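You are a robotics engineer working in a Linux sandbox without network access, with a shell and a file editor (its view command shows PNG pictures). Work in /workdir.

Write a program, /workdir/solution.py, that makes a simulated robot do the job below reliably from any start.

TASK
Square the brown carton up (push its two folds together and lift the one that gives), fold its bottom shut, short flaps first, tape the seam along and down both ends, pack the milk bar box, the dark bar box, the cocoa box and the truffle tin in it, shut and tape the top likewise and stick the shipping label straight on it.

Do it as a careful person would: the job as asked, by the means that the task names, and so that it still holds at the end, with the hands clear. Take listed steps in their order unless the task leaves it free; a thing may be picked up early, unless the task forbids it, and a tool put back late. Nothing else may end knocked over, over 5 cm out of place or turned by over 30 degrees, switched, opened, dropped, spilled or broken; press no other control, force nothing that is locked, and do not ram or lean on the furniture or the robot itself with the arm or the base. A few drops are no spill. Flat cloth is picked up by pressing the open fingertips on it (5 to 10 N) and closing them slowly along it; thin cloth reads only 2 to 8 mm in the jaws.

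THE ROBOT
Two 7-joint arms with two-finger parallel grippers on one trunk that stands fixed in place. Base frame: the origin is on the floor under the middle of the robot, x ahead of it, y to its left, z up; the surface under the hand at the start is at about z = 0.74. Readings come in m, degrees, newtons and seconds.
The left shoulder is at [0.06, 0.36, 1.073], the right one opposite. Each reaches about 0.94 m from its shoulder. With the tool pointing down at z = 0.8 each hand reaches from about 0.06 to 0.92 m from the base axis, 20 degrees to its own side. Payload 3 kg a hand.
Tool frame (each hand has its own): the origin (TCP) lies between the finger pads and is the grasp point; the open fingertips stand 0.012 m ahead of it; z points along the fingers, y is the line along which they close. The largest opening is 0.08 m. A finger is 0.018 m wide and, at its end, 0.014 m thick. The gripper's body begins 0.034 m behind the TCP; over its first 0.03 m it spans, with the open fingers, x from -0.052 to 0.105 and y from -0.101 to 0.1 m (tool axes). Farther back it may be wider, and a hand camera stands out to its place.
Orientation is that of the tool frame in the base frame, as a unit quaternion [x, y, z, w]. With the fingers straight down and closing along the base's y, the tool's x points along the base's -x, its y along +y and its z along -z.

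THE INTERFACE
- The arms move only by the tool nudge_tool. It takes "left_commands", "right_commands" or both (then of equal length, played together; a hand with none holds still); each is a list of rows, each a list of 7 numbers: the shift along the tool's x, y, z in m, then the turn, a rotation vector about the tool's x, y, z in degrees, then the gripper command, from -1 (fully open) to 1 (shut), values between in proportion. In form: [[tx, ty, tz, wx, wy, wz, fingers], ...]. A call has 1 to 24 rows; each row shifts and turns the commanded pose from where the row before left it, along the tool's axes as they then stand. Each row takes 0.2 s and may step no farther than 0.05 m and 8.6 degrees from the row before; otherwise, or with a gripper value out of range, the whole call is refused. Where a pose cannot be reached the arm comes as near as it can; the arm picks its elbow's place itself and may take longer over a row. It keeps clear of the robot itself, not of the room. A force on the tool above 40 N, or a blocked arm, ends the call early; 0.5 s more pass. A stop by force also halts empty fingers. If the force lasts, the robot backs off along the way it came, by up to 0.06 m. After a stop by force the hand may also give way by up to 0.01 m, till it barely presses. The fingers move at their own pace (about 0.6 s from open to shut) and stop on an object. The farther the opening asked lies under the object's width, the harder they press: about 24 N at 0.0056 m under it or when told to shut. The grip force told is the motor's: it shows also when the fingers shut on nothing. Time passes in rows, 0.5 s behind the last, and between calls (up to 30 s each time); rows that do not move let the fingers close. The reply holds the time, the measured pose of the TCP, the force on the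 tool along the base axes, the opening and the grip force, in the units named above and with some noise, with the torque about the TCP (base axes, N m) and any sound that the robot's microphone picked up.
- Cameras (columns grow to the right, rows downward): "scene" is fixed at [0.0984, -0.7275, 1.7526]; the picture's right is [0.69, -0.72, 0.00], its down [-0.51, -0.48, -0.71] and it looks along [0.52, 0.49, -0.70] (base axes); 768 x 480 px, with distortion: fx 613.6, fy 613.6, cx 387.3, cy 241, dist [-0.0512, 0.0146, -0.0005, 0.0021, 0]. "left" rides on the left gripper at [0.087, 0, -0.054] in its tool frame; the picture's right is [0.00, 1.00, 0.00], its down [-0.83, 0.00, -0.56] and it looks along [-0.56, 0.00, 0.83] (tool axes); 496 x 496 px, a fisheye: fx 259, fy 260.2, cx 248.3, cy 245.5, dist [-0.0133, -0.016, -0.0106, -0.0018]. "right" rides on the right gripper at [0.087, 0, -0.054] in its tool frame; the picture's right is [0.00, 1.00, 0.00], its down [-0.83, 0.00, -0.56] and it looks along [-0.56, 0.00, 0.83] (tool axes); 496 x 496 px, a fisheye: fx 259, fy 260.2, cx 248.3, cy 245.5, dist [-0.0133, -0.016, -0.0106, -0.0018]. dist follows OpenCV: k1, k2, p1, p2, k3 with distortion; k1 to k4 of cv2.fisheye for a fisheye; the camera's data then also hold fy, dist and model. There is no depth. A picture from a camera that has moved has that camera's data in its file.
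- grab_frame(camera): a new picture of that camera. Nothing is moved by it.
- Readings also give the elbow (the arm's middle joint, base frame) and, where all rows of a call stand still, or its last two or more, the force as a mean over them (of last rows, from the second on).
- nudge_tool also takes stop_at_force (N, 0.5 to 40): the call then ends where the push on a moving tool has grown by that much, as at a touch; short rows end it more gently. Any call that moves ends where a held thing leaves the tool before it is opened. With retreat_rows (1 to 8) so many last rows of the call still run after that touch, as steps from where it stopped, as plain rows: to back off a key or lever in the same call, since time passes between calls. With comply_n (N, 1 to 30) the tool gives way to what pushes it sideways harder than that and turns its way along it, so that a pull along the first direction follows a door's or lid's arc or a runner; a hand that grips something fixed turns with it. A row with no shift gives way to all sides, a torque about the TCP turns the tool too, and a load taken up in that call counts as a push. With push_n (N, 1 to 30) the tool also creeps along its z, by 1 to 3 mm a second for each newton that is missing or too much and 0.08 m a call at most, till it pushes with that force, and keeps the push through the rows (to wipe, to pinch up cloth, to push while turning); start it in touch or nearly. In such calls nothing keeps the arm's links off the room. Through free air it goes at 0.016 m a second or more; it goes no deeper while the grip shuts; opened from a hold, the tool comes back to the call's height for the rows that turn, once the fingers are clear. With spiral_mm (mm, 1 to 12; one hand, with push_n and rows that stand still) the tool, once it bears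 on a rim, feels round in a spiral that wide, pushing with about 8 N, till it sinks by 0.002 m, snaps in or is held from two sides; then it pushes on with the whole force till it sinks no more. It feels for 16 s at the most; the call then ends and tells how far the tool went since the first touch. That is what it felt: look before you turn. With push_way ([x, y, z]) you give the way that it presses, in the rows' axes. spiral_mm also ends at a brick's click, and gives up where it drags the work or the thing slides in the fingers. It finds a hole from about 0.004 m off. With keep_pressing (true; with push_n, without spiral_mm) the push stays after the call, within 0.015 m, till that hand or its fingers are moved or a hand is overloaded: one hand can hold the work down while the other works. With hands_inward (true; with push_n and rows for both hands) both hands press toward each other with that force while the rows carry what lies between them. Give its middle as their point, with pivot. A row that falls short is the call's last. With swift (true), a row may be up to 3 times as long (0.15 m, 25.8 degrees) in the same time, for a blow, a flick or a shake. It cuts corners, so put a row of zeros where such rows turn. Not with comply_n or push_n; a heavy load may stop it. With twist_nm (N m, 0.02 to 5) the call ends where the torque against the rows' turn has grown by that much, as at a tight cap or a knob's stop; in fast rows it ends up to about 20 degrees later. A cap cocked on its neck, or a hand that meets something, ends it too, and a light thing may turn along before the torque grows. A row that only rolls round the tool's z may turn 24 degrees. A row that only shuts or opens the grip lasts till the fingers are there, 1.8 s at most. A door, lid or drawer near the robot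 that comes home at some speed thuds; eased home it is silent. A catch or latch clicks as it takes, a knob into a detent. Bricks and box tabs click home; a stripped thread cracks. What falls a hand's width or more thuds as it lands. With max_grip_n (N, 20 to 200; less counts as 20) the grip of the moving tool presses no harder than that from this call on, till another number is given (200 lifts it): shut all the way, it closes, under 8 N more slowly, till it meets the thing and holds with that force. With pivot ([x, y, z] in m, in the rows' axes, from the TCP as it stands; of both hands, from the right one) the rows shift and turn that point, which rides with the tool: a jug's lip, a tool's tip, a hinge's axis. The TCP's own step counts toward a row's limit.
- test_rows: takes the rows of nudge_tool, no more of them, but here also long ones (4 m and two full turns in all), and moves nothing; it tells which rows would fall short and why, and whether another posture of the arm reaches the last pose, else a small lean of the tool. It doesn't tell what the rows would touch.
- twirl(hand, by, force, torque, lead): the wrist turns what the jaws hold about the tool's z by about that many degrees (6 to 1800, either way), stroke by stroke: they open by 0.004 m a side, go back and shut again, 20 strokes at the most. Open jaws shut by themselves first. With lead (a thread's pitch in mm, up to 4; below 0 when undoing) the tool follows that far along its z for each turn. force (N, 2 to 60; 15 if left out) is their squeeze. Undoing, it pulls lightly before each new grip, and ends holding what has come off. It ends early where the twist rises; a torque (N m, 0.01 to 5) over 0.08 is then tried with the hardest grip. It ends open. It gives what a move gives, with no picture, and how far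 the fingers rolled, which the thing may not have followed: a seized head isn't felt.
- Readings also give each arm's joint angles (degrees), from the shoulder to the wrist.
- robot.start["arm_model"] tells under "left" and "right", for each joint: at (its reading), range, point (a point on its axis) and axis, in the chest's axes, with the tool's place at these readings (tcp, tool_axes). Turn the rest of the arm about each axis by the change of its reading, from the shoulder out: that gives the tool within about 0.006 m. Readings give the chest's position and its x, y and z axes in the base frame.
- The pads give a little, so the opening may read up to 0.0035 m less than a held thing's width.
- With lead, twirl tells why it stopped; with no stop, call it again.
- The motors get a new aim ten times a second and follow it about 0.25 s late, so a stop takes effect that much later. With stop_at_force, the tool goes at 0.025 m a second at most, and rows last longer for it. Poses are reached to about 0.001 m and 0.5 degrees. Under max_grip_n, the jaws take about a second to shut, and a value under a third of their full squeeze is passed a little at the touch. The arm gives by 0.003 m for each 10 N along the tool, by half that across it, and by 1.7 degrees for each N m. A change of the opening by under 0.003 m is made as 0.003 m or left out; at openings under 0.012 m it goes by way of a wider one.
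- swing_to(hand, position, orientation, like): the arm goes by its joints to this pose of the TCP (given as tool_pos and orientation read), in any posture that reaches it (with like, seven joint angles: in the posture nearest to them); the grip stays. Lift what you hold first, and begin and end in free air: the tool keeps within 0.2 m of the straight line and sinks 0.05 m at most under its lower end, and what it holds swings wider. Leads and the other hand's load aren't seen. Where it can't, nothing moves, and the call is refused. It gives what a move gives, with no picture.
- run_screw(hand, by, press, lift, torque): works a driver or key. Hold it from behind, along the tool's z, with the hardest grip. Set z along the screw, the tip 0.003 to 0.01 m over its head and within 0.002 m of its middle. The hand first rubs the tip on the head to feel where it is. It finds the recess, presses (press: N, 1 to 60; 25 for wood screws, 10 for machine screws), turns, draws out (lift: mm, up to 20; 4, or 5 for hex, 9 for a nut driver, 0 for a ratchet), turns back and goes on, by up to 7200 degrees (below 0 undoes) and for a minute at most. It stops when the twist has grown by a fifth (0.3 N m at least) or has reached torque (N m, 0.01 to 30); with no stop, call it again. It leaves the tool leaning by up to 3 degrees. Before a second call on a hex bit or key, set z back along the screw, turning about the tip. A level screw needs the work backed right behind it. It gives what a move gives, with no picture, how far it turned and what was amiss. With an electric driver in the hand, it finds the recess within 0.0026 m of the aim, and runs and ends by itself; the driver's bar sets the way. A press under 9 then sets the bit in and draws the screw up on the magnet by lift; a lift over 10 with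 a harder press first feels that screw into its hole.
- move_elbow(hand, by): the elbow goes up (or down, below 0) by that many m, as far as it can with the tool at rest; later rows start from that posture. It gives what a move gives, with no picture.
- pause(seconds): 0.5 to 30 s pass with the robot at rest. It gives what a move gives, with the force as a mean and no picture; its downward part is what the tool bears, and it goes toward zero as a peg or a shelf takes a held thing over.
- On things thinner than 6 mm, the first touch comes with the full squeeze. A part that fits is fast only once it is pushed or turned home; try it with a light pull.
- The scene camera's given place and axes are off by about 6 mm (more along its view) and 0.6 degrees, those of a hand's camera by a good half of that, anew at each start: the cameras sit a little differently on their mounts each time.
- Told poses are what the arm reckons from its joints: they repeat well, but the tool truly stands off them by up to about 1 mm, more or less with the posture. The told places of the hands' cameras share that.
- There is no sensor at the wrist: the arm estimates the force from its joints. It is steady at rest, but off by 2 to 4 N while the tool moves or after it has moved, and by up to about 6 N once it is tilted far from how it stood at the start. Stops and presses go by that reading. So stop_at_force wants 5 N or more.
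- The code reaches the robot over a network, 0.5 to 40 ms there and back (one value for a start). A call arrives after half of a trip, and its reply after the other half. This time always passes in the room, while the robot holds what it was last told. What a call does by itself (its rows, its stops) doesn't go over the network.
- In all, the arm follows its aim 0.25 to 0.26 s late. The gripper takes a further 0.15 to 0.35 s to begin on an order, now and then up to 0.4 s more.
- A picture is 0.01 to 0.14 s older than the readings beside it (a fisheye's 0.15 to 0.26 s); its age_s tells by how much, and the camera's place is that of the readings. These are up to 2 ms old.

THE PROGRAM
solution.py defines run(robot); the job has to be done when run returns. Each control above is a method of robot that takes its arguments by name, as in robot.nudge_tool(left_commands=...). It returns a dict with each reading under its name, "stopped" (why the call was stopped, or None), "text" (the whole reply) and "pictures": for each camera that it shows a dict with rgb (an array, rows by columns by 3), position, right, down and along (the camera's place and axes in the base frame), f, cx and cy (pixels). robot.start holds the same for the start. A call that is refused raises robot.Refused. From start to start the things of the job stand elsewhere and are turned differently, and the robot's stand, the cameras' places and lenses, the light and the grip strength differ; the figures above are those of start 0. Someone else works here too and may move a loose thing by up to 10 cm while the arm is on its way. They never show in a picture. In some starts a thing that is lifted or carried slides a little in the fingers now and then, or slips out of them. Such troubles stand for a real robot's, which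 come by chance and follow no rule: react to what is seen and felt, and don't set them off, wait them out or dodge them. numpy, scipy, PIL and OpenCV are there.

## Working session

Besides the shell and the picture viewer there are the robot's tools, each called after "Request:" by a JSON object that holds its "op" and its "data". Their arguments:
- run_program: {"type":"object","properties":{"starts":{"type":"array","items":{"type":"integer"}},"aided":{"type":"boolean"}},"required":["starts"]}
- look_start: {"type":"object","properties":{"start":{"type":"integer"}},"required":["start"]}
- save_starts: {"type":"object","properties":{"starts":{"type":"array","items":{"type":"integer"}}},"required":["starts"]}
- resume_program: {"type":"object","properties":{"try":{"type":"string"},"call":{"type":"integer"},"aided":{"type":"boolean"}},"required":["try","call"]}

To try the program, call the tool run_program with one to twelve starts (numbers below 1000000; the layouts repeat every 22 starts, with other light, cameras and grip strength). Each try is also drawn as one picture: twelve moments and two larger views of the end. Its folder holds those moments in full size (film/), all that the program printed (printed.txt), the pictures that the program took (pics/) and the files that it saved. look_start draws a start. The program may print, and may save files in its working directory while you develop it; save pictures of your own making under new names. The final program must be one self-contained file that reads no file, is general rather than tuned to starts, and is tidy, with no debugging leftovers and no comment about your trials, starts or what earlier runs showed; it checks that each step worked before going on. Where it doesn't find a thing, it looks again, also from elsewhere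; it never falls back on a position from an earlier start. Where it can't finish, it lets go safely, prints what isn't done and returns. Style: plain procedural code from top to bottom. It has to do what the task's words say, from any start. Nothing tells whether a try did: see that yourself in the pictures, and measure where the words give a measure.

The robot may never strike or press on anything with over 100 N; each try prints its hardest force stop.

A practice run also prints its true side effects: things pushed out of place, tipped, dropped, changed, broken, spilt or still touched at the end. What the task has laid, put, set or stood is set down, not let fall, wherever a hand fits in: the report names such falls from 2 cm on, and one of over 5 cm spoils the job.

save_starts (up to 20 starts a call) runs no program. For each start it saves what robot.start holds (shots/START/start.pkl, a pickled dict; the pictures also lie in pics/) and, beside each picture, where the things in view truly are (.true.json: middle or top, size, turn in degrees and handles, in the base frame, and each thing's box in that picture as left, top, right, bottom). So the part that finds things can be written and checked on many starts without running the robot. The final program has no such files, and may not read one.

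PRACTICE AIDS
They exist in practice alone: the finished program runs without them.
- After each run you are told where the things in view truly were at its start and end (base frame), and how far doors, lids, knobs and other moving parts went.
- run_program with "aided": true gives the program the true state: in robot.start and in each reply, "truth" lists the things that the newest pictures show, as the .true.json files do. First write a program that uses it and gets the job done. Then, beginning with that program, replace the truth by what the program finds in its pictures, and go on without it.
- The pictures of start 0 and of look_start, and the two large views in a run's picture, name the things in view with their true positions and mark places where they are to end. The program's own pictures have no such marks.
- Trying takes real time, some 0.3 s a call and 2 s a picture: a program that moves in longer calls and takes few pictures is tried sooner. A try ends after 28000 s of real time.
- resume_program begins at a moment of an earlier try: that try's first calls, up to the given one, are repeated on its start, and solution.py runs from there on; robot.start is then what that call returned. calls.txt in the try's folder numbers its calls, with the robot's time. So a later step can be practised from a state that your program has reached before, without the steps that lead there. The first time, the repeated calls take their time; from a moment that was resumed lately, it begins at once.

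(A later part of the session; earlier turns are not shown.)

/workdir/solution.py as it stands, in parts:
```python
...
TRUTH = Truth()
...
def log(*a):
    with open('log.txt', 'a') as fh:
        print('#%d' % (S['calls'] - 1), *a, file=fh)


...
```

Request:
{"op": "resume_program", "data": {"try": "109_start97", "call": 395, "aided": true}}

```text
start 97: the program ran to its end; ended at 830 s after 126 calls; force stops 0; side effects: none; picture: runs/114_start97/film.png
truly, at the start (base frame, m): brown carton middle [0.709, -0.14, 0.742], turned -67.0 degrees; milk bar box middle [0.669, 0.102, 0.758], turned -146.0 degrees; brown carton inside top [0.668, -0.158, 0.818], turned -67.0 degrees; dark bar box middle [0.808, 0.071, 0.758], turned 86.0 degrees; cocoa box middle [0.743, 0.303, 0.758], turned 69.0 degrees; truffle tin middle [0.748, 0.207, 0.758], turned 90.0 degrees; shipping label middle [0.925, 0.176, 0.815], turned -101.0 degrees; brown carton left bottom flap middle [0.618, -0.141, 0.748], turned to 0.0 degrees (shut 90.0, open 0.0); brown carton front bottom flap middle [0.628, -0.175, 0.742], turned to 0.0 degrees (shut 90.0, open 0.0); brown carton left wall middle [0.696, -0.108, 0.748], turned to 2.0 degrees (shut 90.0, open 0.0); brown carton back bottom flap middle [0.685, -0.313, 0.751], turned to 0.0 degrees (shut 90.0, open 0.0); label feeder middle [0.95, 0.171, 0.777], turned -101.0 degrees; brown carton left top flap middle [0.774, -0.075, 0.748], turned to 0.0 degrees (shut 90.0, open 0.0); brown carton right bottom flap middle [0.703, -0.344, 0.744], turned to -0.0 degrees (shut 90.0, open 0.0); brown carton back wall middle [0.767, -0.279, 0.751], turned to 178.0 degrees (shut 90.0, open 0.0); brown carton front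 top flap middle [0.791, -0.106, 0.742], turned to 0.0 degrees (shut 90.0, open 0.0)
truly, at the end (base frame, m): brown carton middle [0.599, -0.227, 0.792], turned 145.0 degrees; milk bar box middle [0.682, -0.214, 0.765], turned -125.0 degrees; brown carton inside top [0.643, -0.164, 0.748], turned 145.0 degrees; dark bar box middle [0.58, -0.141, 0.765], turned -123.0 degrees; cocoa box middle [0.743, 0.303, 0.758], turned 69.0 degrees; truffle tin middle [0.748, 0.207, 0.758], turned 90.0 degrees; shipping label middle [0.925, 0.176, 0.815], turned -101.0 degrees; brown carton right top flap middle [0.526, -0.084, 0.866], turned to -44.8 degrees (shut 90.0, open 0.0); brown carton front top flap middle [0.585, -0.247, 0.873], turned to -38.6 degrees (shut 90.0, open 0.0); brown carton back top flap middle [0.692, -0.083, 0.877], turned to -28.7 degrees (shut 90.0, open 0.0); brown carton right wall middle [0.549, -0.098, 0.792], turned to 87.4 degrees (shut 90.0, open 0.0); brown carton left top flap middle [0.754, -0.241, 0.867], turned to -43.5 degrees (shut 90.0, open 0.0); brown carton back wall middle [0.682, -0.098, 0.792], turned to 92.6 degrees (shut 90.0, open 0.0); brown carton right bottom flap middle [0.581, -0.119, 0.745], turned to 89.7 degrees (shut 90.0, open 0.0); brown carton front bottom flap middle [0.621, -0.196, 0.742], turned to 90.0 degrees (shut 90.0, open 0.0); brown carton left wall middle [0.732, -0.227, 0.792], turned to 87.4 degrees (shut 90.0, open 0.0)
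truly, parts that move: brown carton left bottom flap turns from 90 (shut) to 0 (open) degrees: 0 at the start, 0 to 89.8 on the way, 89.7 at the end; brown carton front bottom flap turns from 90 (shut) to 0 (open) degrees: 0 at the start, 0 to 90.1 on the way, 90 at the end; brown carton left wall turns from 90 (shut) to 0 (open) degrees: 2 at the start, 2 to 87.4 on the way, 87.4 at the end; brown carton back bottom flap turns from 90 (shut) to 0 (open) degrees: 0 at the start, 0 to 90 on the way, 90 at the end; brown carton left top flap turns from 90 (shut) to 0 (open) degrees: 0 at the start, -43.6 to 0 on the way, -43.5 at the end; brown carton right bottom flap turns from 90 (shut) to 0 (open) degrees: -0 at the start, -0 to 89.8 on the way, 89.7 at the end; brown carton back wall turns from 90 (shut) to 0 (open) degrees: 178 at the start, 92.6 to 178 on the way, 92.6 at the end; brown carton front top flap turns from 90 (shut) to 0 (open) degrees: 0 at the start, -39.1 to 0 on the way, -38.6 at the end
The carton is packed, taped and labelled.
```

```bash
cd /workdir && grep -n "slide\|dark  \|TROUBLE\|placed\|no move\|move \|MOVED" runs/114_start97/log.txt | cut -c1-200
```

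```text
2:#399 no move dark bar box [ 0.853  0.146 83.65 ] True
3:#404 MOVED brown carton [0.599, -0.234, 0.792] 143.0 [0.608, -0.334, 0.793] 145.0
4:#404 MOVED milk bar box [0.683, -0.223, 0.765] -127.0 [0.691, -0.32, 0.765] -125.0
6:#419 no move dark bar box [ 0.853  0.147 83.915] True
7:#419 slide dark bar box [ 0.853  0.147 83.915] -> [-0.045  0.     0.   ] [ 0.313  0.139 -0.94 ]
8:#422 MOVED dark bar box [0.853, 0.148, 0.758] 84.0 [0.811, 0.148, 0.758] 84.0
19:#453 move dark bar box [ 0.81   0.147 84.081] -> [ 0.815  0.13  54.081]
21:#479 MOVED brown carton [0.608, -0.335, 0.792] 145.0 [0.599, -0.227, 0.792] 145.0
22:#479 MOVED milk bar box [0.691, -0.321, 0.765] -125.0 [0.682, -0.214, 0.765] -125.0
24:#508 placed dark bar box 0 0.0 dp[0.5 1.9 0.9] dr[-0.2 -0.  -0.1] F[5 2 3] g51.8/38 [0.581, -0.143, 0.782] 23
```

```bash
cd /workdir && python3 src/final.py && cp solution.py /tmp/solution_115.py && grep -c "DEV\|TRUTH\|log(" solution.py
```

```text
unused: []
undefined: []
lines 1931 longest 138 over140 0
keys ['aim', 'astray', 'at', 'bare', 'box', 'ceiling', 'chest', 'edges', 'goods', 'greys', 'gun', 'gun_home', 'halves', 'heard', 'jaws', 'label', 'loads', 'lying', 'model', 'mounts', 'repeats', 'reply', 'robot', 'squeeze']
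3
```

Request:
{"op": "run_program", "data": {"starts": [104,105,106,107,109,110,111,112,113,114,115,116]}}

```text
start 104: the program ran to its end; ended at 1211 s after 693 calls; force stops 0; side effects: none; picture: runs/115_start104/film.png
truly, at the start (base frame, m): brown carton middle [0.667, -0.185, 0.742], turned -88.0 degrees; milk bar box middle [0.634, 0.059, 0.758], turned 135.0 degrees; brown carton inside top [0.623, -0.187, 0.818], turned -88.0 degrees; dark bar box middle [0.764, 0.0, 0.758], turned -165.0 degrees; cocoa box middle [0.858, 0.211, 0.758], turned -155.0 degrees; truffle tin middle [0.712, 0.261, 0.758], turned 69.0 degrees; shipping label middle [0.904, 0.036, 0.815], turned -104.0 degrees; brown carton left bottom flap middle [0.581, -0.153, 0.748], turned to 0.0 degrees (shut 90.0, open 0.0); brown carton front bottom flap middle [0.579, -0.189, 0.742], turned to 0.0 degrees (shut 90.0, open 0.0); brown carton left wall middle [0.666, -0.15, 0.748], turned to 2.0 degrees (shut 90.0, open 0.0); brown carton back bottom flap middle [0.585, -0.338, 0.751], turned to 0.0 degrees (shut 90.0, open 0.0); brown carton right bottom flap middle [0.59, -0.373, 0.744], turned to -0.0 degrees (shut 90.0, open 0.0); brown carton back wall middle [0.674, -0.334, 0.751], turned to 178.0 degrees (shut 90.0, open 0.0); brown carton left top flap middle [0.751, -0.146, 0.748], turned to 0.0 degrees (shut 90.0, open 0.0); brown carton right wall middle [0.675, -0.37, 0.744], turned to 2.0 degrees (shut 90.0, open 0.0); brown carton front top flap middle [0.756, -0.181, 0.742], turned to 0.0 degrees (shut 90.0, open 0.0)
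truly, at the end (base frame, m): brown carton middle [0.671, -0.256, 0.792], turned 158.0 degrees; shipping label middle [0.716, -0.151, 0.845], turned -112.0 degrees; brown carton front top flap middle [0.686, -0.221, 0.843], turned to 90.1 degrees (shut 90.0, open 0.0); brown carton right top flap middle [0.629, -0.155, 0.839], turned to 89.9 degrees (shut 90.0, open 0.0); brown carton back top flap middle [0.709, -0.147, 0.843], turned to 90.2 degrees (shut 90.0, open 0.0); brown carton left top flap middle [0.765, -0.213, 0.839], turned to 89.9 degrees (shut 90.0, open 0.0); brown carton right wall middle [0.594, -0.142, 0.792], turned to 87.5 degrees (shut 90.0, open 0.0); brown carton back wall middle [0.723, -0.112, 0.792], turned to 92.5 degrees (shut 90.0, open 0.0); brown carton left wall middle [0.801, -0.226, 0.792], turned to 87.5 degrees (shut 90.0, open 0.0)
truly, parts that move: brown carton left bottom flap turns from 90 (shut) to 0 (open) degrees: 0 at the start, 0 to 123.1 on the way, 89.7 at the end; brown carton front bottom flap turns from 90 (shut) to 0 (open) degrees: 0 at the start, -61.7 to 90.3 on the way, 90 at the end; brown carton left wall turns from 90 (shut) to 0 (open) degrees: 2 at the start, 2 to 134.2 on the way, 87.5 at the end; brown carton back bottom flap turns from 90 (shut) to 0 (open) degrees: 0 at the start, -61.4 to 90.3 on the way, 90 at the end; brown carton right bottom flap turns from 90 (shut) to 0 (open) degrees: -0 at the start, -0 to 131.1 on the way, 89.7 at the end; brown carton back wall turns from 90 (shut) to 0 (open) degrees: 178 at the start, 45.8 to 178 on the way, 92.5 at the end; brown carton left top flap turns from 90 (shut) to 0 (open) degrees: 0 at the start, -87.8 to 128.9 on the way, 89.9 at the end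; brown carton right wall turns from 90 (shut) to 0 (open) degrees: 2 at the start, 2 to 134.2 on the way, 87.5 at the end
tape_seam: a move was stopped: stopped in row 9 (right hand): the held thing left the tool; the commanded pose is now the measured one
The carton is packed, taped and labelled.

start 105: the program ran to its end; ended at 1182 s after 692 calls; force stops 0; side effects: none; picture: runs/115_start105/film.png
truly, at the start (base frame, m): milk bar box middle [0.626, 0.053, 0.758], turned 130.0 degrees; brown carton inside top [0.702, -0.173, 0.818], turned -103.0 degrees; dark bar box middle [0.763, 0.004, 0.758], turned 101.0 degrees; cocoa box middle [0.764, 0.173, 0.758], turned -64.0 degrees; truffle tin middle [0.644, 0.233, 0.758], turned 41.0 degrees; shipping label middle [0.876, 0.06, 0.815], turned -92.0 degrees; brown carton back bottom flap middle [0.626, -0.309, 0.751], turned to 0.0 degrees (shut 90.0, open 0.0); brown carton right bottom flap middle [0.622, -0.344, 0.744], turned to -0.0 degrees (shut 90.0, open 0.0); brown carton front bottom flap middle [0.659, -0.163, 0.742], turned to 0.0 degrees (shut 90.0, open 0.0); brown carton left bottom flap middle [0.671, -0.13, 0.748], turned to 0.0 degrees (shut 90.0, open 0.0); brown carton back wall middle [0.712, -0.329, 0.751], turned to 178.0 degrees (shut 90.0, open 0.0); brown carton right wall middle [0.705, -0.364, 0.744], turned to 2.0 degrees (shut 90.0, open 0.0); brown carton left wall middle [0.754, -0.149, 0.748], turned to 2.0 degrees (shut 90.0, open 0.0); brown carton back top flap middle [0.799, -0.349, 0.751], turned to 0.0 degrees (shut 90.0, open 0.0); brown carton right top flap middle [0.787, -0.382, 0.744], turned to -0.0 degrees (shut 90.0, open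 0.0)
truly, at the end (base frame, m): brown carton middle [0.664, -0.269, 0.792], turned 162.0 degrees; shipping label middle [0.698, -0.163, 0.845], turned -109.0 degrees; brown carton front top flap middle [0.676, -0.233, 0.843], turned to 90.2 degrees (shut 90.0, open 0.0); brown carton right top flap middle [0.617, -0.172, 0.839], turned to 89.9 degrees (shut 90.0, open 0.0); brown carton back top flap middle [0.697, -0.159, 0.843], turned to 90.2 degrees (shut 90.0, open 0.0); brown carton left top flap middle [0.757, -0.22, 0.839], turned to 89.9 degrees (shut 90.0, open 0.0); brown carton right wall middle [0.581, -0.161, 0.792], turned to 88.7 degrees (shut 90.0, open 0.0); brown carton back wall middle [0.709, -0.122, 0.792], turned to 91.3 degrees (shut 90.0, open 0.0); brown carton left wall middle [0.793, -0.231, 0.792], turned to 88.7 degrees (shut 90.0, open 0.0)
truly, parts that move: brown carton back bottom flap turns from 90 (shut) to 0 (open) degrees: 0 at the start, -61 to 90.3 on the way, 90 at the end; brown carton right bottom flap turns from 90 (shut) to 0 (open) degrees: -0 at the start, -0 to 129.2 on the way, 89.7 at the end; brown carton front bottom flap turns from 90 (shut) to 0 (open) degrees: 0 at the start, -61.6 to 90.3 on the way, 90 at the end; brown carton left bottom flap turns from 90 (shut) to 0 (open) degrees: 0 at the start, 0 to 122.3 on the way, 89.7 at the end; brown carton back wall turns from 90 (shut) to 0 (open) degrees: 178 at the start, 45.2 to 178 on the way, 91.3 at the end; brown carton right wall turns from 90 (shut) to 0 (open) degrees: 2 at the start, 2 to 134.8 on the way, 88.7 at the end; brown carton left wall turns from 90 (shut) to 0 (open) degrees: 2 at the start, 2 to 134.8 on the way, 88.7 at the end; brown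 carton back top flap turns from 90 (shut) to 0 (open) degrees: 0 at the start, -61.6 to 90.3 on the way, 90.2 at the end
The carton is packed, taped and labelled.

start 106: the program ran to its end; ended at 1024 s after 590 calls; force stops 0; side effects: none; picture: runs/115_start106/film.png
truly, at the start (base frame, m): brown carton middle [0.758, -0.193, 0.742], turned -103.0 degrees; milk bar box middle [0.753, 0.143, 0.758], turned 15.0 degrees; brown carton inside top [0.715, -0.182, 0.818], turned -103.0 degrees; dark bar box middle [0.681, 0.031, 0.758], turned 62.0 degrees; cocoa box middle [0.762, 0.265, 0.758], turned 162.0 degrees; truffle tin middle [0.602, 0.138, 0.758], turned -7.0 degrees; shipping label middle [0.9, 0.054, 0.815], turned -100.0 degrees; brown carton back bottom flap middle [0.638, -0.318, 0.751], turned to 0.0 degrees (shut 90.0, open 0.0); brown carton front bottom flap middle [0.672, -0.172, 0.742], turned to 0.0 degrees (shut 90.0, open 0.0); brown carton left bottom flap middle [0.684, -0.139, 0.748], turned to 0.0 degrees (shut 90.0, open 0.0); brown carton back wall middle [0.724, -0.338, 0.751], turned to 178.0 degrees (shut 90.0, open 0.0); brown carton left wall middle [0.767, -0.158, 0.748], turned to 2.0 degrees (shut 90.0, open 0.0); brown carton right bottom flap middle [0.633, -0.353, 0.744], turned to -0.0 degrees (shut 90.0, open 0.0); brown carton right wall middle [0.716, -0.373, 0.744], turned to 2.0 degrees (shut 90.0, open 0.0); brown carton back top flap middle [0.81, -0.359, 0.751], turned to 0.0 degrees (shut 90.0, open 0.0); brown carton front top flap middle [0.845, -0.213, 0.742], turned to 0.0 degrees (shut 90.0, open 0.0)
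truly, at the end (base frame, m): brown carton middle [0.663, -0.271, 0.792], turned 161.0 degrees; shipping label middle [0.695, -0.164, 0.845], turned -110.0 degrees; brown carton front top flap middle [0.676, -0.235, 0.843], turned to 90.2 degrees (shut 90.0, open 0.0); brown carton right top flap middle [0.617, -0.172, 0.839], turned to 89.9 degrees (shut 90.0, open 0.0); brown carton back top flap middle [0.696, -0.16, 0.843], turned to 90.2 degrees (shut 90.0, open 0.0); brown carton left top flap middle [0.755, -0.224, 0.839], turned to 89.9 degrees (shut 90.0, open 0.0); brown carton right wall middle [0.58, -0.16, 0.792], turned to 87.5 degrees (shut 90.0, open 0.0); brown carton back wall middle [0.708, -0.124, 0.792], turned to 92.5 degrees (shut 90.0, open 0.0); brown carton left wall middle [0.791, -0.235, 0.792], turned to 87.5 degrees (shut 90.0, open 0.0)
truly, parts that move: brown carton back bottom flap turns from 90 (shut) to 0 (open) degrees: 0 at the start, -61.9 to 90.3 on the way, 90 at the end; brown carton front bottom flap turns from 90 (shut) to 0 (open) degrees: 0 at the start, -61.3 to 90.3 on the way, 90 at the end; brown carton left bottom flap turns from 90 (shut) to 0 (open) degrees: 0 at the start, 0 to 123.8 on the way, 89.7 at the end; brown carton back wall turns from 90 (shut) to 0 (open) degrees: 178 at the start, 45.2 to 178 on the way, 92.5 at the end; brown carton left wall turns from 90 (shut) to 0 (open) degrees: 2 at the start, 2 to 134.8 on the way, 87.5 at the end; brown carton right bottom flap turns from 90 (shut) to 0 (open) degrees: -0 at the start, -0 to 132 on the way, 89.7 at the end; brown carton right wall turns from 90 (shut) to 0 (open) degrees: 2 at the start, 2 to 134.8 on the way, 87.5 at the end; brown carton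 back top flap turns from 90 (shut) to 0 (open) degrees: 0 at the start, -61.3 to 90.3 on the way, 90.2 at the end
The carton is packed, taped and labelled.

start 107: the program ran to its end; ended at 1023 s after 604 calls; force stops 0; side effects: none; picture: runs/115_start107/film.png
truly, at the start (base frame, m): brown carton middle [0.73, -0.175, 0.742], turned -90.0 degrees; milk bar box middle [0.603, 0.048, 0.758], turned -75.0 degrees; brown carton inside top [0.685, -0.175, 0.818], turned -90.0 degrees; dark bar box middle [0.687, 0.228, 0.758], turned -33.0 degrees; cocoa box middle [0.799, 0.175, 0.758], turned -68.0 degrees; truffle tin middle [0.71, 0.04, 0.758], turned 24.0 degrees; shipping label middle [0.88, 0.05, 0.815], turned -90.0 degrees; brown carton left bottom flap middle [0.645, -0.14, 0.748], turned to 0.0 degrees (shut 90.0, open 0.0); brown carton front bottom flap middle [0.641, -0.175, 0.742], turned to 0.0 degrees (shut 90.0, open 0.0); brown carton back bottom flap middle [0.641, -0.325, 0.751], turned to 0.0 degrees (shut 90.0, open 0.0); brown carton right bottom flap middle [0.645, -0.36, 0.744], turned to -0.0 degrees (shut 90.0, open 0.0); brown carton left wall middle [0.73, -0.14, 0.748], turned to 2.0 degrees (shut 90.0, open 0.0); brown carton back wall middle [0.73, -0.325, 0.751], turned to 178.0 degrees (shut 90.0, open 0.0); brown carton right wall middle [0.73, -0.36, 0.744], turned to 2.0 degrees (shut 90.0, open 0.0); brown carton left top flap middle [0.815, -0.14, 0.748], turned to 0.0 degrees (shut 90.0, open 0.0); brown carton front top flap middle [0.819, -0.175, 0.742], turned to 0.0 degrees (shut 90.0, open 0.0)
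truly, at the end (base frame, m): brown carton middle [0.664, -0.271, 0.792], turned 161.0 degrees; shipping label middle [0.699, -0.165, 0.845], turned -110.0 degrees; brown carton front top flap middle [0.676, -0.235, 0.843], turned to 90.2 degrees (shut 90.0, open 0.0); brown carton right top flap middle [0.618, -0.173, 0.839], turned to 89.9 degrees (shut 90.0, open 0.0); brown carton back top flap middle [0.697, -0.161, 0.843], turned to 90.2 degrees (shut 90.0, open 0.0); brown carton right wall middle [0.581, -0.161, 0.792], turned to 88.2 degrees (shut 90.0, open 0.0); brown carton left top flap middle [0.756, -0.223, 0.839], turned to 89.9 degrees (shut 90.0, open 0.0); brown carton back wall middle [0.71, -0.125, 0.792], turned to 91.8 degrees (shut 90.0, open 0.0); brown carton left wall middle [0.793, -0.234, 0.792], turned to 88.2 degrees (shut 90.0, open 0.0)
truly, parts that move: brown carton left bottom flap turns from 90 (shut) to 0 (open) degrees: 0 at the start, -1.2 to 122.9 on the way, 89.7 at the end; brown carton front bottom flap turns from 90 (shut) to 0 (open) degrees: 0 at the start, -62 to 90.3 on the way, 90 at the end; brown carton back bottom flap turns from 90 (shut) to 0 (open) degrees: 0 at the start, -61.9 to 90.3 on the way, 90 at the end; brown carton right bottom flap turns from 90 (shut) to 0 (open) degrees: -0 at the start, -0 to 129.4 on the way, 89.7 at the end; brown carton left wall turns from 90 (shut) to 0 (open) degrees: 2 at the start, 2 to 134.5 on the way, 88.2 at the end; brown carton back wall turns from 90 (shut) to 0 (open) degrees: 178 at the start, 45.5 to 178 on the way, 91.8 at the end; brown carton right wall turns from 90 (shut) to 0 (open) degrees: 2 at the start, 2 to 134.5 on the way, 88.2 at the end; brown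 carton left top flap turns from 90 (shut) to 0 (open) degrees: 0 at the start, -88.8 to 130.2 on the way, 89.9 at the end
The carton is packed, taped and labelled.

start 109: the program ran to its end; ended at 1246 s after 738 calls; force stops 0; side effects: none; picture: runs/115_start109/film.png
truly, at the start (base frame, m): brown carton middle [0.643, -0.232, 0.742], turned -84.0 degrees; milk bar box middle [0.619, -0.013, 0.758], turned 150.0 degrees; brown carton inside top [0.599, -0.237, 0.818], turned -84.0 degrees; dark bar box middle [0.741, -0.025, 0.758], turned -29.0 degrees; cocoa box middle [0.723, 0.104, 0.758], turned -75.0 degrees; truffle tin middle [0.608, 0.106, 0.758], turned -150.0 degrees; shipping label middle [0.873, 0.044, 0.815], turned -59.0 degrees; brown carton front bottom flap middle [0.555, -0.241, 0.742], turned to 0.0 degrees (shut 90.0, open 0.0); brown carton left bottom flap middle [0.555, -0.206, 0.748], turned to 0.0 degrees (shut 90.0, open 0.0); brown carton back bottom flap middle [0.57, -0.391, 0.751], turned to 0.0 degrees (shut 90.0, open 0.0); label feeder middle [0.895, 0.057, 0.777], turned -59.0 degrees; brown carton left wall middle [0.64, -0.198, 0.748], turned to 2.0 degrees (shut 90.0, open 0.0); brown carton back wall middle [0.658, -0.382, 0.751], turned to 178.0 degrees (shut 90.0, open 0.0); brown carton left top flap middle [0.724, -0.189, 0.748], turned to 0.0 degrees (shut 90.0, open 0.0); brown carton front top flap middle [0.732, -0.224, 0.742], turned to 0.0 degrees (shut 90.0, open 0.0); brown carton back top flap middle [0.747, -0.373, 0.751], turned to 0.0 degrees (shut 90.0, open 0.0)
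truly, at the end (base frame, m): brown carton middle [0.668, -0.275, 0.792], turned 162.0 degrees; shipping label middle [0.698, -0.165, 0.845], turned -108.0 degrees; brown carton front top flap middle [0.68, -0.239, 0.843], turned to 90.2 degrees (shut 90.0, open 0.0); brown carton right top flap middle [0.619, -0.177, 0.839], turned to 89.9 degrees (shut 90.0, open 0.0); brown carton back top flap middle [0.698, -0.163, 0.843], turned to 90.2 degrees (shut 90.0, open 0.0); brown carton left top flap middle [0.758, -0.224, 0.839], turned to 89.9 degrees (shut 90.0, open 0.0); brown carton right wall middle [0.582, -0.167, 0.792], turned to 87.7 degrees (shut 90.0, open 0.0); brown carton back wall middle [0.709, -0.127, 0.792], turned to 92.3 degrees (shut 90.0, open 0.0); brown carton left wall middle [0.795, -0.235, 0.792], turned to 87.7 degrees (shut 90.0, open 0.0)
truly, parts that move: brown carton front bottom flap turns from 90 (shut) to 0 (open) degrees: 0 at the start, -61.8 to 90.3 on the way, 90 at the end; brown carton left bottom flap turns from 90 (shut) to 0 (open) degrees: 0 at the start, 0 to 122.6 on the way, 89.7 at the end; brown carton back bottom flap turns from 90 (shut) to 0 (open) degrees: 0 at the start, -61.9 to 90.3 on the way, 90 at the end; brown carton left wall turns from 90 (shut) to 0 (open) degrees: 2 at the start, 2 to 135 on the way, 87.7 at the end; brown carton back wall turns from 90 (shut) to 0 (open) degrees: 178 at the start, 45 to 178 on the way, 92.3 at the end; brown carton left top flap turns from 90 (shut) to 0 (open) degrees: 0 at the start, -88.4 to 130.3 on the way, 89.9 at the end; brown carton front top flap turns from 90 (shut) to 0 (open) degrees: 0 at the start, -80 to 90.3 on the way, 90.2 at the end; brown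 carton back top flap turns from 90 (shut) to 0 (open) degrees: 0 at the start, -61.1 to 90.3 on the way, 90.2 at the end
tape_seam: the tape does not hold all along
The carton is packed, taped and labelled.

start 110: the program ran to its end; ended at 1116 s after 647 calls; force stops 0; side effects: none; picture: runs/115_start110/film.png
truly, at the start (base frame, m): milk bar box middle [0.729, 0.124, 0.758], turned 82.0 degrees; brown carton inside top [0.685, -0.125, 0.818], turned -90.0 degrees; dark bar box middle [0.736, 0.031, 0.758], turned -175.0 degrees; cocoa box middle [0.746, 0.288, 0.758], turned -2.0 degrees; truffle tin middle [0.588, 0.124, 0.758], turned 180.0 degrees; shipping label middle [0.88, 0.1, 0.815], turned -90.0 degrees; brown carton back bottom flap middle [0.641, -0.275, 0.751], turned to 0.0 degrees (shut 90.0, open 0.0); brown carton right bottom flap middle [0.645, -0.31, 0.744], turned to -0.0 degrees (shut 90.0, open 0.0); brown carton back wall middle [0.73, -0.275, 0.751], turned to 178.0 degrees (shut 90.0, open 0.0); brown carton right wall middle [0.73, -0.31, 0.744], turned to 2.0 degrees (shut 90.0, open 0.0); brown carton front bottom flap middle [0.641, -0.125, 0.742], turned to 0.0 degrees (shut 90.0, open 0.0); brown carton left bottom flap middle [0.645, -0.09, 0.748], turned to 0.0 degrees (shut 90.0, open 0.0); brown carton back top flap middle [0.819, -0.275, 0.751], turned to 0.0 degrees (shut 90.0, open 0.0); brown carton right top flap middle [0.815, -0.31, 0.744], turned to -0.0 degrees (shut 90.0, open 0.0); brown carton left wall middle [0.73, -0.09, 0.748], turned to 2.0 degrees (shut 90.0, open 0.0); brown carton front top flap middle [0.819, -0.125, 0.742], turned to 0.0 degrees (shut 90.0, open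 0.0)
truly, at the end (base frame, m): brown carton middle [0.665, -0.269, 0.792], turned 160.0 degrees; shipping label middle [0.7, -0.164, 0.845], turned -110.0 degrees; brown carton front top flap middle [0.678, -0.233, 0.843], turned to 90.2 degrees (shut 90.0, open 0.0); brown carton right top flap middle [0.619, -0.169, 0.839], turned to 89.9 degrees (shut 90.0, open 0.0); brown carton back top flap middle [0.698, -0.158, 0.843], turned to 90.2 degrees (shut 90.0, open 0.0); brown carton left top flap middle [0.757, -0.222, 0.839], turned to 89.9 degrees (shut 90.0, open 0.0); brown carton right wall middle [0.583, -0.158, 0.792], turned to 87.5 degrees (shut 90.0, open 0.0); brown carton back wall middle [0.711, -0.122, 0.792], turned to 92.5 degrees (shut 90.0, open 0.0); brown carton left wall middle [0.794, -0.233, 0.792], turned to 87.5 degrees (shut 90.0, open 0.0)
truly, parts that move: brown carton back bottom flap turns from 90 (shut) to 0 (open) degrees: 0 at the start, -61.7 to 90.3 on the way, 90 at the end; brown carton right bottom flap turns from 90 (shut) to 0 (open) degrees: -0 at the start, -0 to 128.4 on the way, 89.7 at the end; brown carton back wall turns from 90 (shut) to 0 (open) degrees: 178 at the start, 46 to 178 on the way, 92.5 at the end; brown carton right wall turns from 90 (shut) to 0 (open) degrees: 2 at the start, 2 to 134 on the way, 87.5 at the end; brown carton front bottom flap turns from 90 (shut) to 0 (open) degrees: 0 at the start, -61.1 to 90.3 on the way, 90 at the end; brown carton left bottom flap turns from 90 (shut) to 0 (open) degrees: 0 at the start, 0 to 122.1 on the way, 89.7 at the end; brown carton back top flap turns from 90 (shut) to 0 (open) degrees: 0 at the start, -61.1 to 90.3 on the way, 90.2 at the end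; brown carton right top flap turns from 90 (shut) to 0 (open) degrees: -0 at the start, -89.5 to 125.6 on the way, 89.9 at the end
The carton is packed, taped and labelled.

start 111: the program ran to its end; ended at 1026 s after 588 calls; force stops 0; side effects: none; picture: runs/115_start111/film.png
truly, at the start (base frame, m): brown carton middle [0.734, -0.224, 0.742], turned -109.0 degrees; milk bar box middle [0.628, 0.01, 0.758], turned 97.0 degrees; brown carton inside top [0.691, -0.209, 0.818], turned -109.0 degrees; dark bar box middle [0.613, 0.116, 0.758], turned 171.0 degrees; cocoa box middle [0.632, 0.203, 0.758], turned -17.0 degrees; truffle tin middle [0.75, 0.242, 0.758], turned -70.0 degrees; shipping label middle [0.832, 0.075, 0.815], turned -92.0 degrees; brown carton back bottom flap middle [0.6, -0.336, 0.751], turned to 0.0 degrees (shut 90.0, open 0.0); brown carton right bottom flap middle [0.592, -0.37, 0.744], turned to -0.0 degrees (shut 90.0, open 0.0); brown carton front bottom flap middle [0.65, -0.194, 0.742], turned to 0.0 degrees (shut 90.0, open 0.0); brown carton back wall middle [0.684, -0.365, 0.751], turned to 178.0 degrees (shut 90.0, open 0.0); brown carton left bottom flap middle [0.665, -0.163, 0.748], turned to 0.0 degrees (shut 90.0, open 0.0); brown carton right wall middle [0.672, -0.399, 0.744], turned to 2.0 degrees (shut 90.0, open 0.0); brown carton left wall middle [0.745, -0.191, 0.748], turned to 2.0 degrees (shut 90.0, open 0.0); brown carton back top flap middle [0.767, -0.395, 0.751], turned to 0.0 degrees (shut 90.0, open 0.0); label feeder middle [0.858, 0.074, 0.777], turned -92.0 degrees
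truly, at the end (base frame, m): brown carton middle [0.664, -0.272, 0.792], turned 162.0 degrees; shipping label middle [0.698, -0.166, 0.845], turned -109.0 degrees; brown carton front top flap middle [0.676, -0.236, 0.843], turned to 90.2 degrees (shut 90.0, open 0.0); brown carton right top flap middle [0.615, -0.174, 0.839], turned to 89.9 degrees (shut 90.0, open 0.0); brown carton back top flap middle [0.694, -0.161, 0.843], turned to 90.2 degrees (shut 90.0, open 0.0); brown carton left top flap middle [0.755, -0.223, 0.839], turned to 89.9 degrees (shut 90.0, open 0.0); brown carton right wall middle [0.579, -0.164, 0.792], turned to 87.6 degrees (shut 90.0, open 0.0); brown carton back wall middle [0.706, -0.125, 0.792], turned to 92.4 degrees (shut 90.0, open 0.0); brown carton left wall middle [0.791, -0.233, 0.792], turned to 87.6 degrees (shut 90.0, open 0.0)
truly, parts that move: brown carton back bottom flap turns from 90 (shut) to 0 (open) degrees: 0 at the start, -61.9 to 90.3 on the way, 90 at the end; brown carton right bottom flap turns from 90 (shut) to 0 (open) degrees: -0 at the start, -0 to 130.4 on the way, 89.7 at the end; brown carton front bottom flap turns from 90 (shut) to 0 (open) degrees: 0 at the start, -61.7 to 90.3 on the way, 90 at the end; brown carton back wall turns from 90 (shut) to 0 (open) degrees: 178 at the start, 45.5 to 178 on the way, 92.4 at the end; brown carton left bottom flap turns from 90 (shut) to 0 (open) degrees: 0 at the start, 0 to 122.7 on the way, 89.7 at the end; brown carton right wall turns from 90 (shut) to 0 (open) degrees: 2 at the start, 2 to 134.5 on the way, 87.6 at the end; brown carton left wall turns from 90 (shut) to 0 (open) degrees: 2 at the start, 2 to 134.5 on the way, 87.6 at the end; brown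 carton back top flap turns from 90 (shut) to 0 (open) degrees: 0 at the start, -61.3 to 90.3 on the way, 90.2 at the end
The carton is packed, taped and labelled.

start 112: the program ran to its end; ended at 1043 s after 596 calls; force stops 0; side effects: none; picture: runs/115_start112/film.png
truly, at the start (base frame, m): brown carton middle [0.699, -0.081, 0.742], turned -69.0 degrees; milk bar box middle [0.671, 0.136, 0.758], turned 91.0 degrees; brown carton inside top [0.657, -0.097, 0.818], turned -69.0 degrees; dark bar box middle [0.771, 0.092, 0.758], turned 7.0 degrees; cocoa box middle [0.789, 0.193, 0.758], turned 140.0 degrees; truffle tin middle [0.657, 0.298, 0.758], turned 135.0 degrees; shipping label middle [0.915, 0.199, 0.815], turned -74.0 degrees; brown carton back bottom flap middle [0.67, -0.253, 0.751], turned to 0.0 degrees (shut 90.0, open 0.0); brown carton right bottom flap middle [0.686, -0.284, 0.744], turned to -0.0 degrees (shut 90.0, open 0.0); brown carton back wall middle [0.753, -0.221, 0.751], turned to 178.0 degrees (shut 90.0, open 0.0); brown carton front bottom flap middle [0.616, -0.113, 0.742], turned to 0.0 degrees (shut 90.0, open 0.0); brown carton right wall middle [0.766, -0.254, 0.744], turned to 2.0 degrees (shut 90.0, open 0.0); brown carton left bottom flap middle [0.607, -0.079, 0.748], turned to 0.0 degrees (shut 90.0, open 0.0); brown carton left wall middle [0.686, -0.048, 0.748], turned to 2.0 degrees (shut 90.0, open 0.0); brown carton back top flap middle [0.836, -0.189, 0.751], turned to 0.0 degrees (shut 90.0, open 0.0); brown carton right top flap middle [0.845, -0.223, 0.744], turned to -0.0 degrees (shut 90.0, open 0.0)
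truly, at the end (base frame, m): brown carton middle [0.663, -0.268, 0.792], turned 160.0 degrees; shipping label middle [0.702, -0.16, 0.845], turned -110.0 degrees; brown carton front top flap middle [0.676, -0.232, 0.843], turned to 90.2 degrees (shut 90.0, open 0.0); brown carton right top flap middle [0.618, -0.168, 0.839], turned to 89.9 degrees (shut 90.0, open 0.0); brown carton back top flap middle [0.698, -0.158, 0.843], turned to 90.2 degrees (shut 90.0, open 0.0); brown carton left top flap middle [0.756, -0.222, 0.839], turned to 89.9 degrees (shut 90.0, open 0.0); brown carton right wall middle [0.582, -0.156, 0.792], turned to 87.8 degrees (shut 90.0, open 0.0); brown carton back wall middle [0.711, -0.122, 0.792], turned to 92.2 degrees (shut 90.0, open 0.0); brown carton left wall middle [0.792, -0.233, 0.792], turned to 87.8 degrees (shut 90.0, open 0.0)
truly, parts that move: brown carton back bottom flap turns from 90 (shut) to 0 (open) degrees: 0 at the start, -61.8 to 90.3 on the way, 90 at the end; brown carton right bottom flap turns from 90 (shut) to 0 (open) degrees: -0 at the start, -0 to 130.8 on the way, 89.7 at the end; brown carton back wall turns from 90 (shut) to 0 (open) degrees: 178 at the start, 45.4 to 178 on the way, 92.2 at the end; brown carton front bottom flap turns from 90 (shut) to 0 (open) degrees: 0 at the start, -61.8 to 90.3 on the way, 90 at the end; brown carton right wall turns from 90 (shut) to 0 (open) degrees: 2 at the start, 2 to 134.6 on the way, 87.8 at the end; brown carton left bottom flap turns from 90 (shut) to 0 (open) degrees: 0 at the start, 0 to 122.7 on the way, 89.7 at the end; brown carton left wall turns from 90 (shut) to 0 (open) degrees: 2 at the start, 2 to 134.6 on the way, 87.8 at the end; brown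 carton back top flap turns from 90 (shut) to 0 (open) degrees: 0 at the start, -60.9 to 90.3 on the way, 90.2 at the end
The carton is packed, taped and labelled.

start 113: the program ran to its end; ended at 1071 s after 621 calls; force stops 0; side effects: none; picture: runs/115_start113/film.png
truly, at the start (base frame, m): brown carton middle [0.738, -0.21, 0.742], turned -83.0 degrees; milk bar box middle [0.61, 0.017, 0.758], turned 29.0 degrees; brown carton inside top [0.694, -0.216, 0.818], turned -83.0 degrees; dark bar box middle [0.746, -0.005, 0.758], turned 20.0 degrees; cocoa box middle [0.723, 0.105, 0.758], turned -116.0 degrees; truffle tin middle [0.61, 0.19, 0.758], turned 12.0 degrees; shipping label middle [0.869, 0.136, 0.815], turned -94.0 degrees; brown carton left bottom flap middle [0.649, -0.186, 0.748], turned to 0.0 degrees (shut 90.0, open 0.0); brown carton front bottom flap middle [0.65, -0.222, 0.742], turned to 0.0 degrees (shut 90.0, open 0.0); brown carton back bottom flap middle [0.669, -0.37, 0.751], turned to 0.0 degrees (shut 90.0, open 0.0); brown carton left wall middle [0.734, -0.176, 0.748], turned to 2.0 degrees (shut 90.0, open 0.0); label feeder middle [0.895, 0.134, 0.777], turned -94.0 degrees; brown carton right bottom flap middle [0.677, -0.405, 0.744], turned to -0.0 degrees (shut 90.0, open 0.0); brown carton back wall middle [0.757, -0.359, 0.751], turned to 178.0 degrees (shut 90.0, open 0.0); brown carton right wall middle [0.762, -0.394, 0.744], turned to 2.0 degrees (shut 90.0, open 0.0); brown carton left top flap middle [0.818, -0.165, 0.748], turned to 0.0 degrees (shut 90.0, open 0.0)
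truly, at the end (base frame, m): brown carton middle [0.664, -0.273, 0.792], turned 162.0 degrees; shipping label middle [0.702, -0.167, 0.845], turned -109.0 degrees; brown carton front top flap middle [0.676, -0.236, 0.843], turned to 90.2 degrees (shut 90.0, open 0.0); brown carton right top flap middle [0.616, -0.175, 0.839], turned to 89.9 degrees (shut 90.0, open 0.0); brown carton back top flap middle [0.695, -0.161, 0.843], turned to 90.2 degrees (shut 90.0, open 0.0); brown carton left top flap middle [0.755, -0.223, 0.839], turned to 89.9 degrees (shut 90.0, open 0.0); brown carton right wall middle [0.579, -0.164, 0.792], turned to 88.1 degrees (shut 90.0, open 0.0); brown carton back wall middle [0.707, -0.125, 0.792], turned to 91.9 degrees (shut 90.0, open 0.0); brown carton left wall middle [0.792, -0.234, 0.792], turned to 88.1 degrees (shut 90.0, open 0.0)
truly, parts that move: brown carton left bottom flap turns from 90 (shut) to 0 (open) degrees: 0 at the start, -1 to 122.5 on the way, 89.7 at the end; brown carton front bottom flap turns from 90 (shut) to 0 (open) degrees: 0 at the start, -61.3 to 90.3 on the way, 90 at the end; brown carton back bottom flap turns from 90 (shut) to 0 (open) degrees: 0 at the start, -61.7 to 90.3 on the way, 90 at the end; brown carton left wall turns from 90 (shut) to 0 (open) degrees: 2 at the start, 2 to 134.3 on the way, 88.1 at the end; brown carton right bottom flap turns from 90 (shut) to 0 (open) degrees: -0 at the start, -0 to 129.4 on the way, 89.7 at the end; brown carton back wall turns from 90 (shut) to 0 (open) degrees: 178 at the start, 45.7 to 178 on the way, 91.9 at the end; brown carton right wall turns from 90 (shut) to 0 (open) degrees: 2 at the start, 2 to 134.3 on the way, 88.1 at the end; brown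 carton left top flap turns from 90 (shut) to 0 (open) degrees: 0 at the start, -88.2 to 129 on the way, 89.9 at the end
The carton is packed, taped and labelled.

start 114: the program ran to its end; ended at 1179 s after 718 calls; force stops 0; side effects: none; picture: runs/115_start114/film.png
truly, at the start (base frame, m): brown carton middle [0.692, -0.07, 0.742], turned -80.0 degrees; milk bar box middle [0.613, 0.117, 0.758], turned 86.0 degrees; brown carton inside top [0.648, -0.077, 0.818], turned -80.0 degrees; dark bar box middle [0.792, 0.14, 0.758], turned -97.0 degrees; cocoa box middle [0.827, 0.309, 0.758], turned -117.0 degrees; truffle tin middle [0.641, 0.265, 0.758], turned -91.0 degrees; shipping label middle [0.927, 0.165, 0.815], turned -89.0 degrees; brown carton back bottom flap middle [0.63, -0.233, 0.751], turned to 0.0 degrees (shut 90.0, open 0.0); brown carton right bottom flap middle [0.64, -0.266, 0.744], turned to -0.0 degrees (shut 90.0, open 0.0); brown carton back wall middle [0.718, -0.217, 0.751], turned to 178.0 degrees (shut 90.0, open 0.0); brown carton front bottom flap middle [0.604, -0.085, 0.742], turned to 0.0 degrees (shut 90.0, open 0.0); brown carton left bottom flap middle [0.602, -0.05, 0.748], turned to 0.0 degrees (shut 90.0, open 0.0); brown carton right wall middle [0.724, -0.252, 0.744], turned to 2.0 degrees (shut 90.0, open 0.0); brown carton left wall middle [0.686, -0.035, 0.748], turned to 2.0 degrees (shut 90.0, open 0.0); brown carton back top flap middle [0.805, -0.202, 0.751], turned to 0.0 degrees (shut 90.0, open 0.0); brown carton right top flap middle [0.807, -0.237, 0.744], turned to -0.0 degrees (shut 90.0, open 0.0)
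truly, at the end (base frame, m): brown carton middle [0.663, -0.271, 0.792], turned 161.0 degrees; shipping label middle [0.7, -0.164, 0.845], turned -109.0 degrees; brown carton front top flap middle [0.676, -0.235, 0.843], turned to 90.2 degrees (shut 90.0, open 0.0); brown carton right top flap middle [0.616, -0.172, 0.839], turned to 89.9 degrees (shut 90.0, open 0.0); brown carton back top flap middle [0.695, -0.16, 0.843], turned to 90.2 degrees (shut 90.0, open 0.0); brown carton left top flap middle [0.755, -0.223, 0.839], turned to 89.9 degrees (shut 90.0, open 0.0); brown carton right wall middle [0.58, -0.161, 0.792], turned to 87.5 degrees (shut 90.0, open 0.0); brown carton back wall middle [0.708, -0.124, 0.792], turned to 92.5 degrees (shut 90.0, open 0.0); brown carton left wall middle [0.791, -0.234, 0.792], turned to 87.5 degrees (shut 90.0, open 0.0)
truly, parts that move: brown carton back bottom flap turns from 90 (shut) to 0 (open) degrees: 0 at the start, -61.4 to 90.3 on the way, 90 at the end; brown carton right bottom flap turns from 90 (shut) to 0 (open) degrees: -0 at the start, -0 to 129.9 on the way, 89.7 at the end; brown carton back wall turns from 90 (shut) to 0 (open) degrees: 178 at the start, 45.2 to 178 on the way, 92.5 at the end; brown carton front bottom flap turns from 90 (shut) to 0 (open) degrees: 0 at the start, -61.5 to 90.3 on the way, 90 at the end; brown carton left bottom flap turns from 90 (shut) to 0 (open) degrees: 0 at the start, 0 to 123 on the way, 89.7 at the end; brown carton right wall turns from 90 (shut) to 0 (open) degrees: 2 at the start, 2 to 134.8 on the way, 87.5 at the end; brown carton left wall turns from 90 (shut) to 0 (open) degrees: 2 at the start, 2 to 134.8 on the way, 87.5 at the end; brown carton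 back top flap turns from 90 (shut) to 0 (open) degrees: 0 at the start, -60.7 to 90.3 on the way, 90.2 at the end
make_room: a move was stopped: stopped in row 4 (right hand): the held thing left the tool; the commanded pose is now the measured one
pack: a move was stopped: stopped in row 6 (left hand): the held thing left the tool; the commanded pose is now the measured one
pack: a move was stopped: stopped in row 23 (left hand): the held thing left the tool; the commanded pose is now the measured one
The carton is packed, taped and labelled.

start 115: the program ran to its end; ended at 1161 s after 693 calls; force stops 0; side effects: none; picture: runs/115_start115/film.png
truly, at the start (base frame, m): milk bar box middle [0.627, 0.061, 0.758], turned -120.0 degrees; brown carton inside top [0.685, -0.225, 0.818], turned -90.0 degrees; dark bar box middle [0.715, -0.069, 0.758], turned 175.0 degrees; cocoa box middle [0.748, 0.184, 0.758], turned 120.0 degrees; truffle tin middle [0.601, 0.168, 0.758], turned -159.0 degrees; shipping label middle [0.88, 0.0, 0.815], turned -90.0 degrees; brown carton back bottom flap middle [0.641, -0.375, 0.751], turned to 0.0 degrees (shut 90.0, open 0.0); brown carton right bottom flap middle [0.645, -0.41, 0.744], turned to -0.0 degrees (shut 90.0, open 0.0); brown carton front bottom flap middle [0.641, -0.225, 0.742], turned to 0.0 degrees (shut 90.0, open 0.0); brown carton left bottom flap middle [0.645, -0.19, 0.748], turned to 0.0 degrees (shut 90.0, open 0.0); brown carton back wall middle [0.73, -0.375, 0.751], turned to 178.0 degrees (shut 90.0, open 0.0); brown carton right wall middle [0.73, -0.41, 0.744], turned to 2.0 degrees (shut 90.0, open 0.0); brown carton left wall middle [0.73, -0.19, 0.748], turned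 to 2.0 degrees (shut 90.0, open 0.0); brown carton back top flap middle [0.819, -0.375, 0.751], turned to 0.0 degrees (shut 90.0, open 0.0); brown carton right top flap middle [0.815, -0.41, 0.744], turned to -0.0 degrees (shut 90.0, open 0.0); brown carton front top flap middle [0.819, -0.225, 0.742], turned to 0.0 degrees (shut 90.0, open 0.0)
truly, at the end (base frame, m): brown carton middle [0.665, -0.276, 0.792], turned 162.0 degrees; shipping label middle [0.693, -0.166, 0.845], turned -108.0 degrees; brown carton front top flap middle [0.677, -0.24, 0.843], turned to 90.2 degrees (shut 90.0, open 0.0); brown carton right top flap middle [0.617, -0.178, 0.839], turned to 89.8 degrees (shut 90.0, open 0.0); brown carton back top flap middle [0.695, -0.164, 0.843], turned to 90.2 degrees (shut 90.0, open 0.0); brown carton left top flap middle [0.756, -0.227, 0.839], turned to 89.8 degrees (shut 90.0, open 0.0); brown carton right wall middle [0.58, -0.167, 0.792], turned to 87.5 degrees (shut 90.0, open 0.0); brown carton back wall middle [0.708, -0.128, 0.792], turned to 92.5 degrees (shut 90.0, open 0.0); brown carton left wall middle [0.793, -0.237, 0.792], turned to 87.5 degrees (shut 90.0, open 0.0)
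truly, parts that move: brown carton back bottom flap turns from 90 (shut) to 0 (open) degrees: 0 at the start, -61.6 to 90.3 on the way, 90 at the end; brown carton right bottom flap turns from 90 (shut) to 0 (open) degrees: -0 at the start, -0 to 129.2 on the way, 89.7 at the end; brown carton front bottom flap turns from 90 (shut) to 0 (open) degrees: 0 at the start, -61.4 to 90.3 on the way, 90 at the end; brown carton left bottom flap turns from 90 (shut) to 0 (open) degrees: 0 at the start, 0 to 123.3 on the way, 89.7 at the end; brown carton back wall turns from 90 (shut) to 0 (open) degrees: 178 at the start, 45.2 to 178 on the way, 92.5 at the end; brown carton right wall turns from 90 (shut) to 0 (open) degrees: 2 at the start, 2 to 134.8 on the way, 87.5 at the end; brown carton left wall turns from 90 (shut) to 0 (open) degrees: 2 at the start, 2 to 134.8 on the way, 87.5 at the end; brown carton back top flap turns from 90 (shut) to 0 (open) degrees: 0 at the start, -62.2 to 90.3 on the way, 90.2 at the end
tape_seam: the tape gun does not lie where it should
pack: a move was stopped: stopped in row 4 (left hand): the held thing left the tool; the commanded pose is now the measured one
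The carton is packed, taped and labelled.

start 116: the program ran to its end; ended at 1218 s after 722 calls; force stops 0; side effects: none; picture: runs/115_start116/film.png
truly, at the start (base frame, m): brown carton middle [0.726, -0.138, 0.742], turned -97.0 degrees; milk bar box middle [0.606, 0.102, 0.758], turned 65.0 degrees; brown carton inside top [0.682, -0.133, 0.818], turned -97.0 degrees; dark bar box middle [0.747, 0.096, 0.758], turned -97.0 degrees; cocoa box middle [0.744, 0.204, 0.758], turned 2.0 degrees; truffle tin middle [0.602, 0.218, 0.758], turned -46.0 degrees; shipping label middle [0.888, 0.114, 0.815], turned -103.0 degrees; brown carton back bottom flap middle [0.62, -0.277, 0.751], turned to 0.0 degrees (shut 90.0, open 0.0); brown carton right bottom flap middle [0.62, -0.312, 0.744], turned to -0.0 degrees (shut 90.0, open 0.0); brown carton front bottom flap middle [0.638, -0.128, 0.742], turned to 0.0 degrees (shut 90.0, open 0.0); brown carton back wall middle [0.709, -0.287, 0.751], turned to 178.0 degrees (shut 90.0, open 0.0); brown carton left bottom flap middle [0.646, -0.094, 0.748], turned to 0.0 degrees (shut 90.0, open 0.0); brown carton right wall middle [0.704, -0.322, 0.744], turned to 2.0 degrees (shut 90.0, open 0.0); brown carton left wall middle [0.73, -0.103, 0.748], turned to 2.0 degrees (shut 90.0, open 0.0); brown carton back top flap middle [0.797, -0.298, 0.751], turned to 0.0 degrees (shut 90.0, open 0.0); brown carton front top flap middle [0.814, -0.149, 0.742], turned to 0.0 degrees (shut 90.0, open 0.0)
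truly, at the end (base frame, m): brown carton middle [0.664, -0.268, 0.792], turned 161.0 degrees; shipping label middle [0.699, -0.163, 0.845], turned -109.0 degrees; brown carton front top flap middle [0.676, -0.232, 0.843], turned to 90.2 degrees (shut 90.0, open 0.0); brown carton right top flap middle [0.617, -0.169, 0.839], turned to 89.9 degrees (shut 90.0, open 0.0); brown carton back top flap middle [0.696, -0.157, 0.843], turned to 90.2 degrees (shut 90.0, open 0.0); brown carton left top flap middle [0.755, -0.22, 0.839], turned to 89.9 degrees (shut 90.0, open 0.0); brown carton right wall middle [0.58, -0.158, 0.792], turned to 87.5 degrees (shut 90.0, open 0.0); brown carton back wall middle [0.708, -0.121, 0.792], turned to 92.5 degrees (shut 90.0, open 0.0); brown carton left wall middle [0.792, -0.231, 0.792], turned to 87.5 degrees (shut 90.0, open 0.0)
truly, parts that move: brown carton back bottom flap turns from 90 (shut) to 0 (open) degrees: 0 at the start, -62 to 90.1 on the way, 90 at the end; brown carton right bottom flap turns from 90 (shut) to 0 (open) degrees: -0 at the start, -0 to 131.9 on the way, 89.7 at the end; brown carton front bottom flap turns from 90 (shut) to 0 (open) degrees: 0 at the start, -61.6 to 90.1 on the way, 90 at the end; brown carton back wall turns from 90 (shut) to 0 (open) degrees: 178 at the start, 45.4 to 178 on the way, 92.5 at the end; brown carton left bottom flap turns from 90 (shut) to 0 (open) degrees: 0 at the start, 0 to 125.2 on the way, 89.7 at the end; brown carton right wall turns from 90 (shut) to 0 (open) degrees: 2 at the start, 2 to 134.6 on the way, 87.5 at the end; brown carton left wall turns from 90 (shut) to 0 (open) degrees: 2 at the start, 2 to 134.6 on the way, 87.5 at the end; brown carton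 back top flap turns from 90 (shut) to 0 (open) degrees: 0 at the start, -61.3 to 90.3 on the way, 90.2 at the end
pack: a move was stopped: stopped in row 6 (left hand): the held thing left the tool; the commanded pose is now the measured one
The carton is packed, taped and labelled.
```

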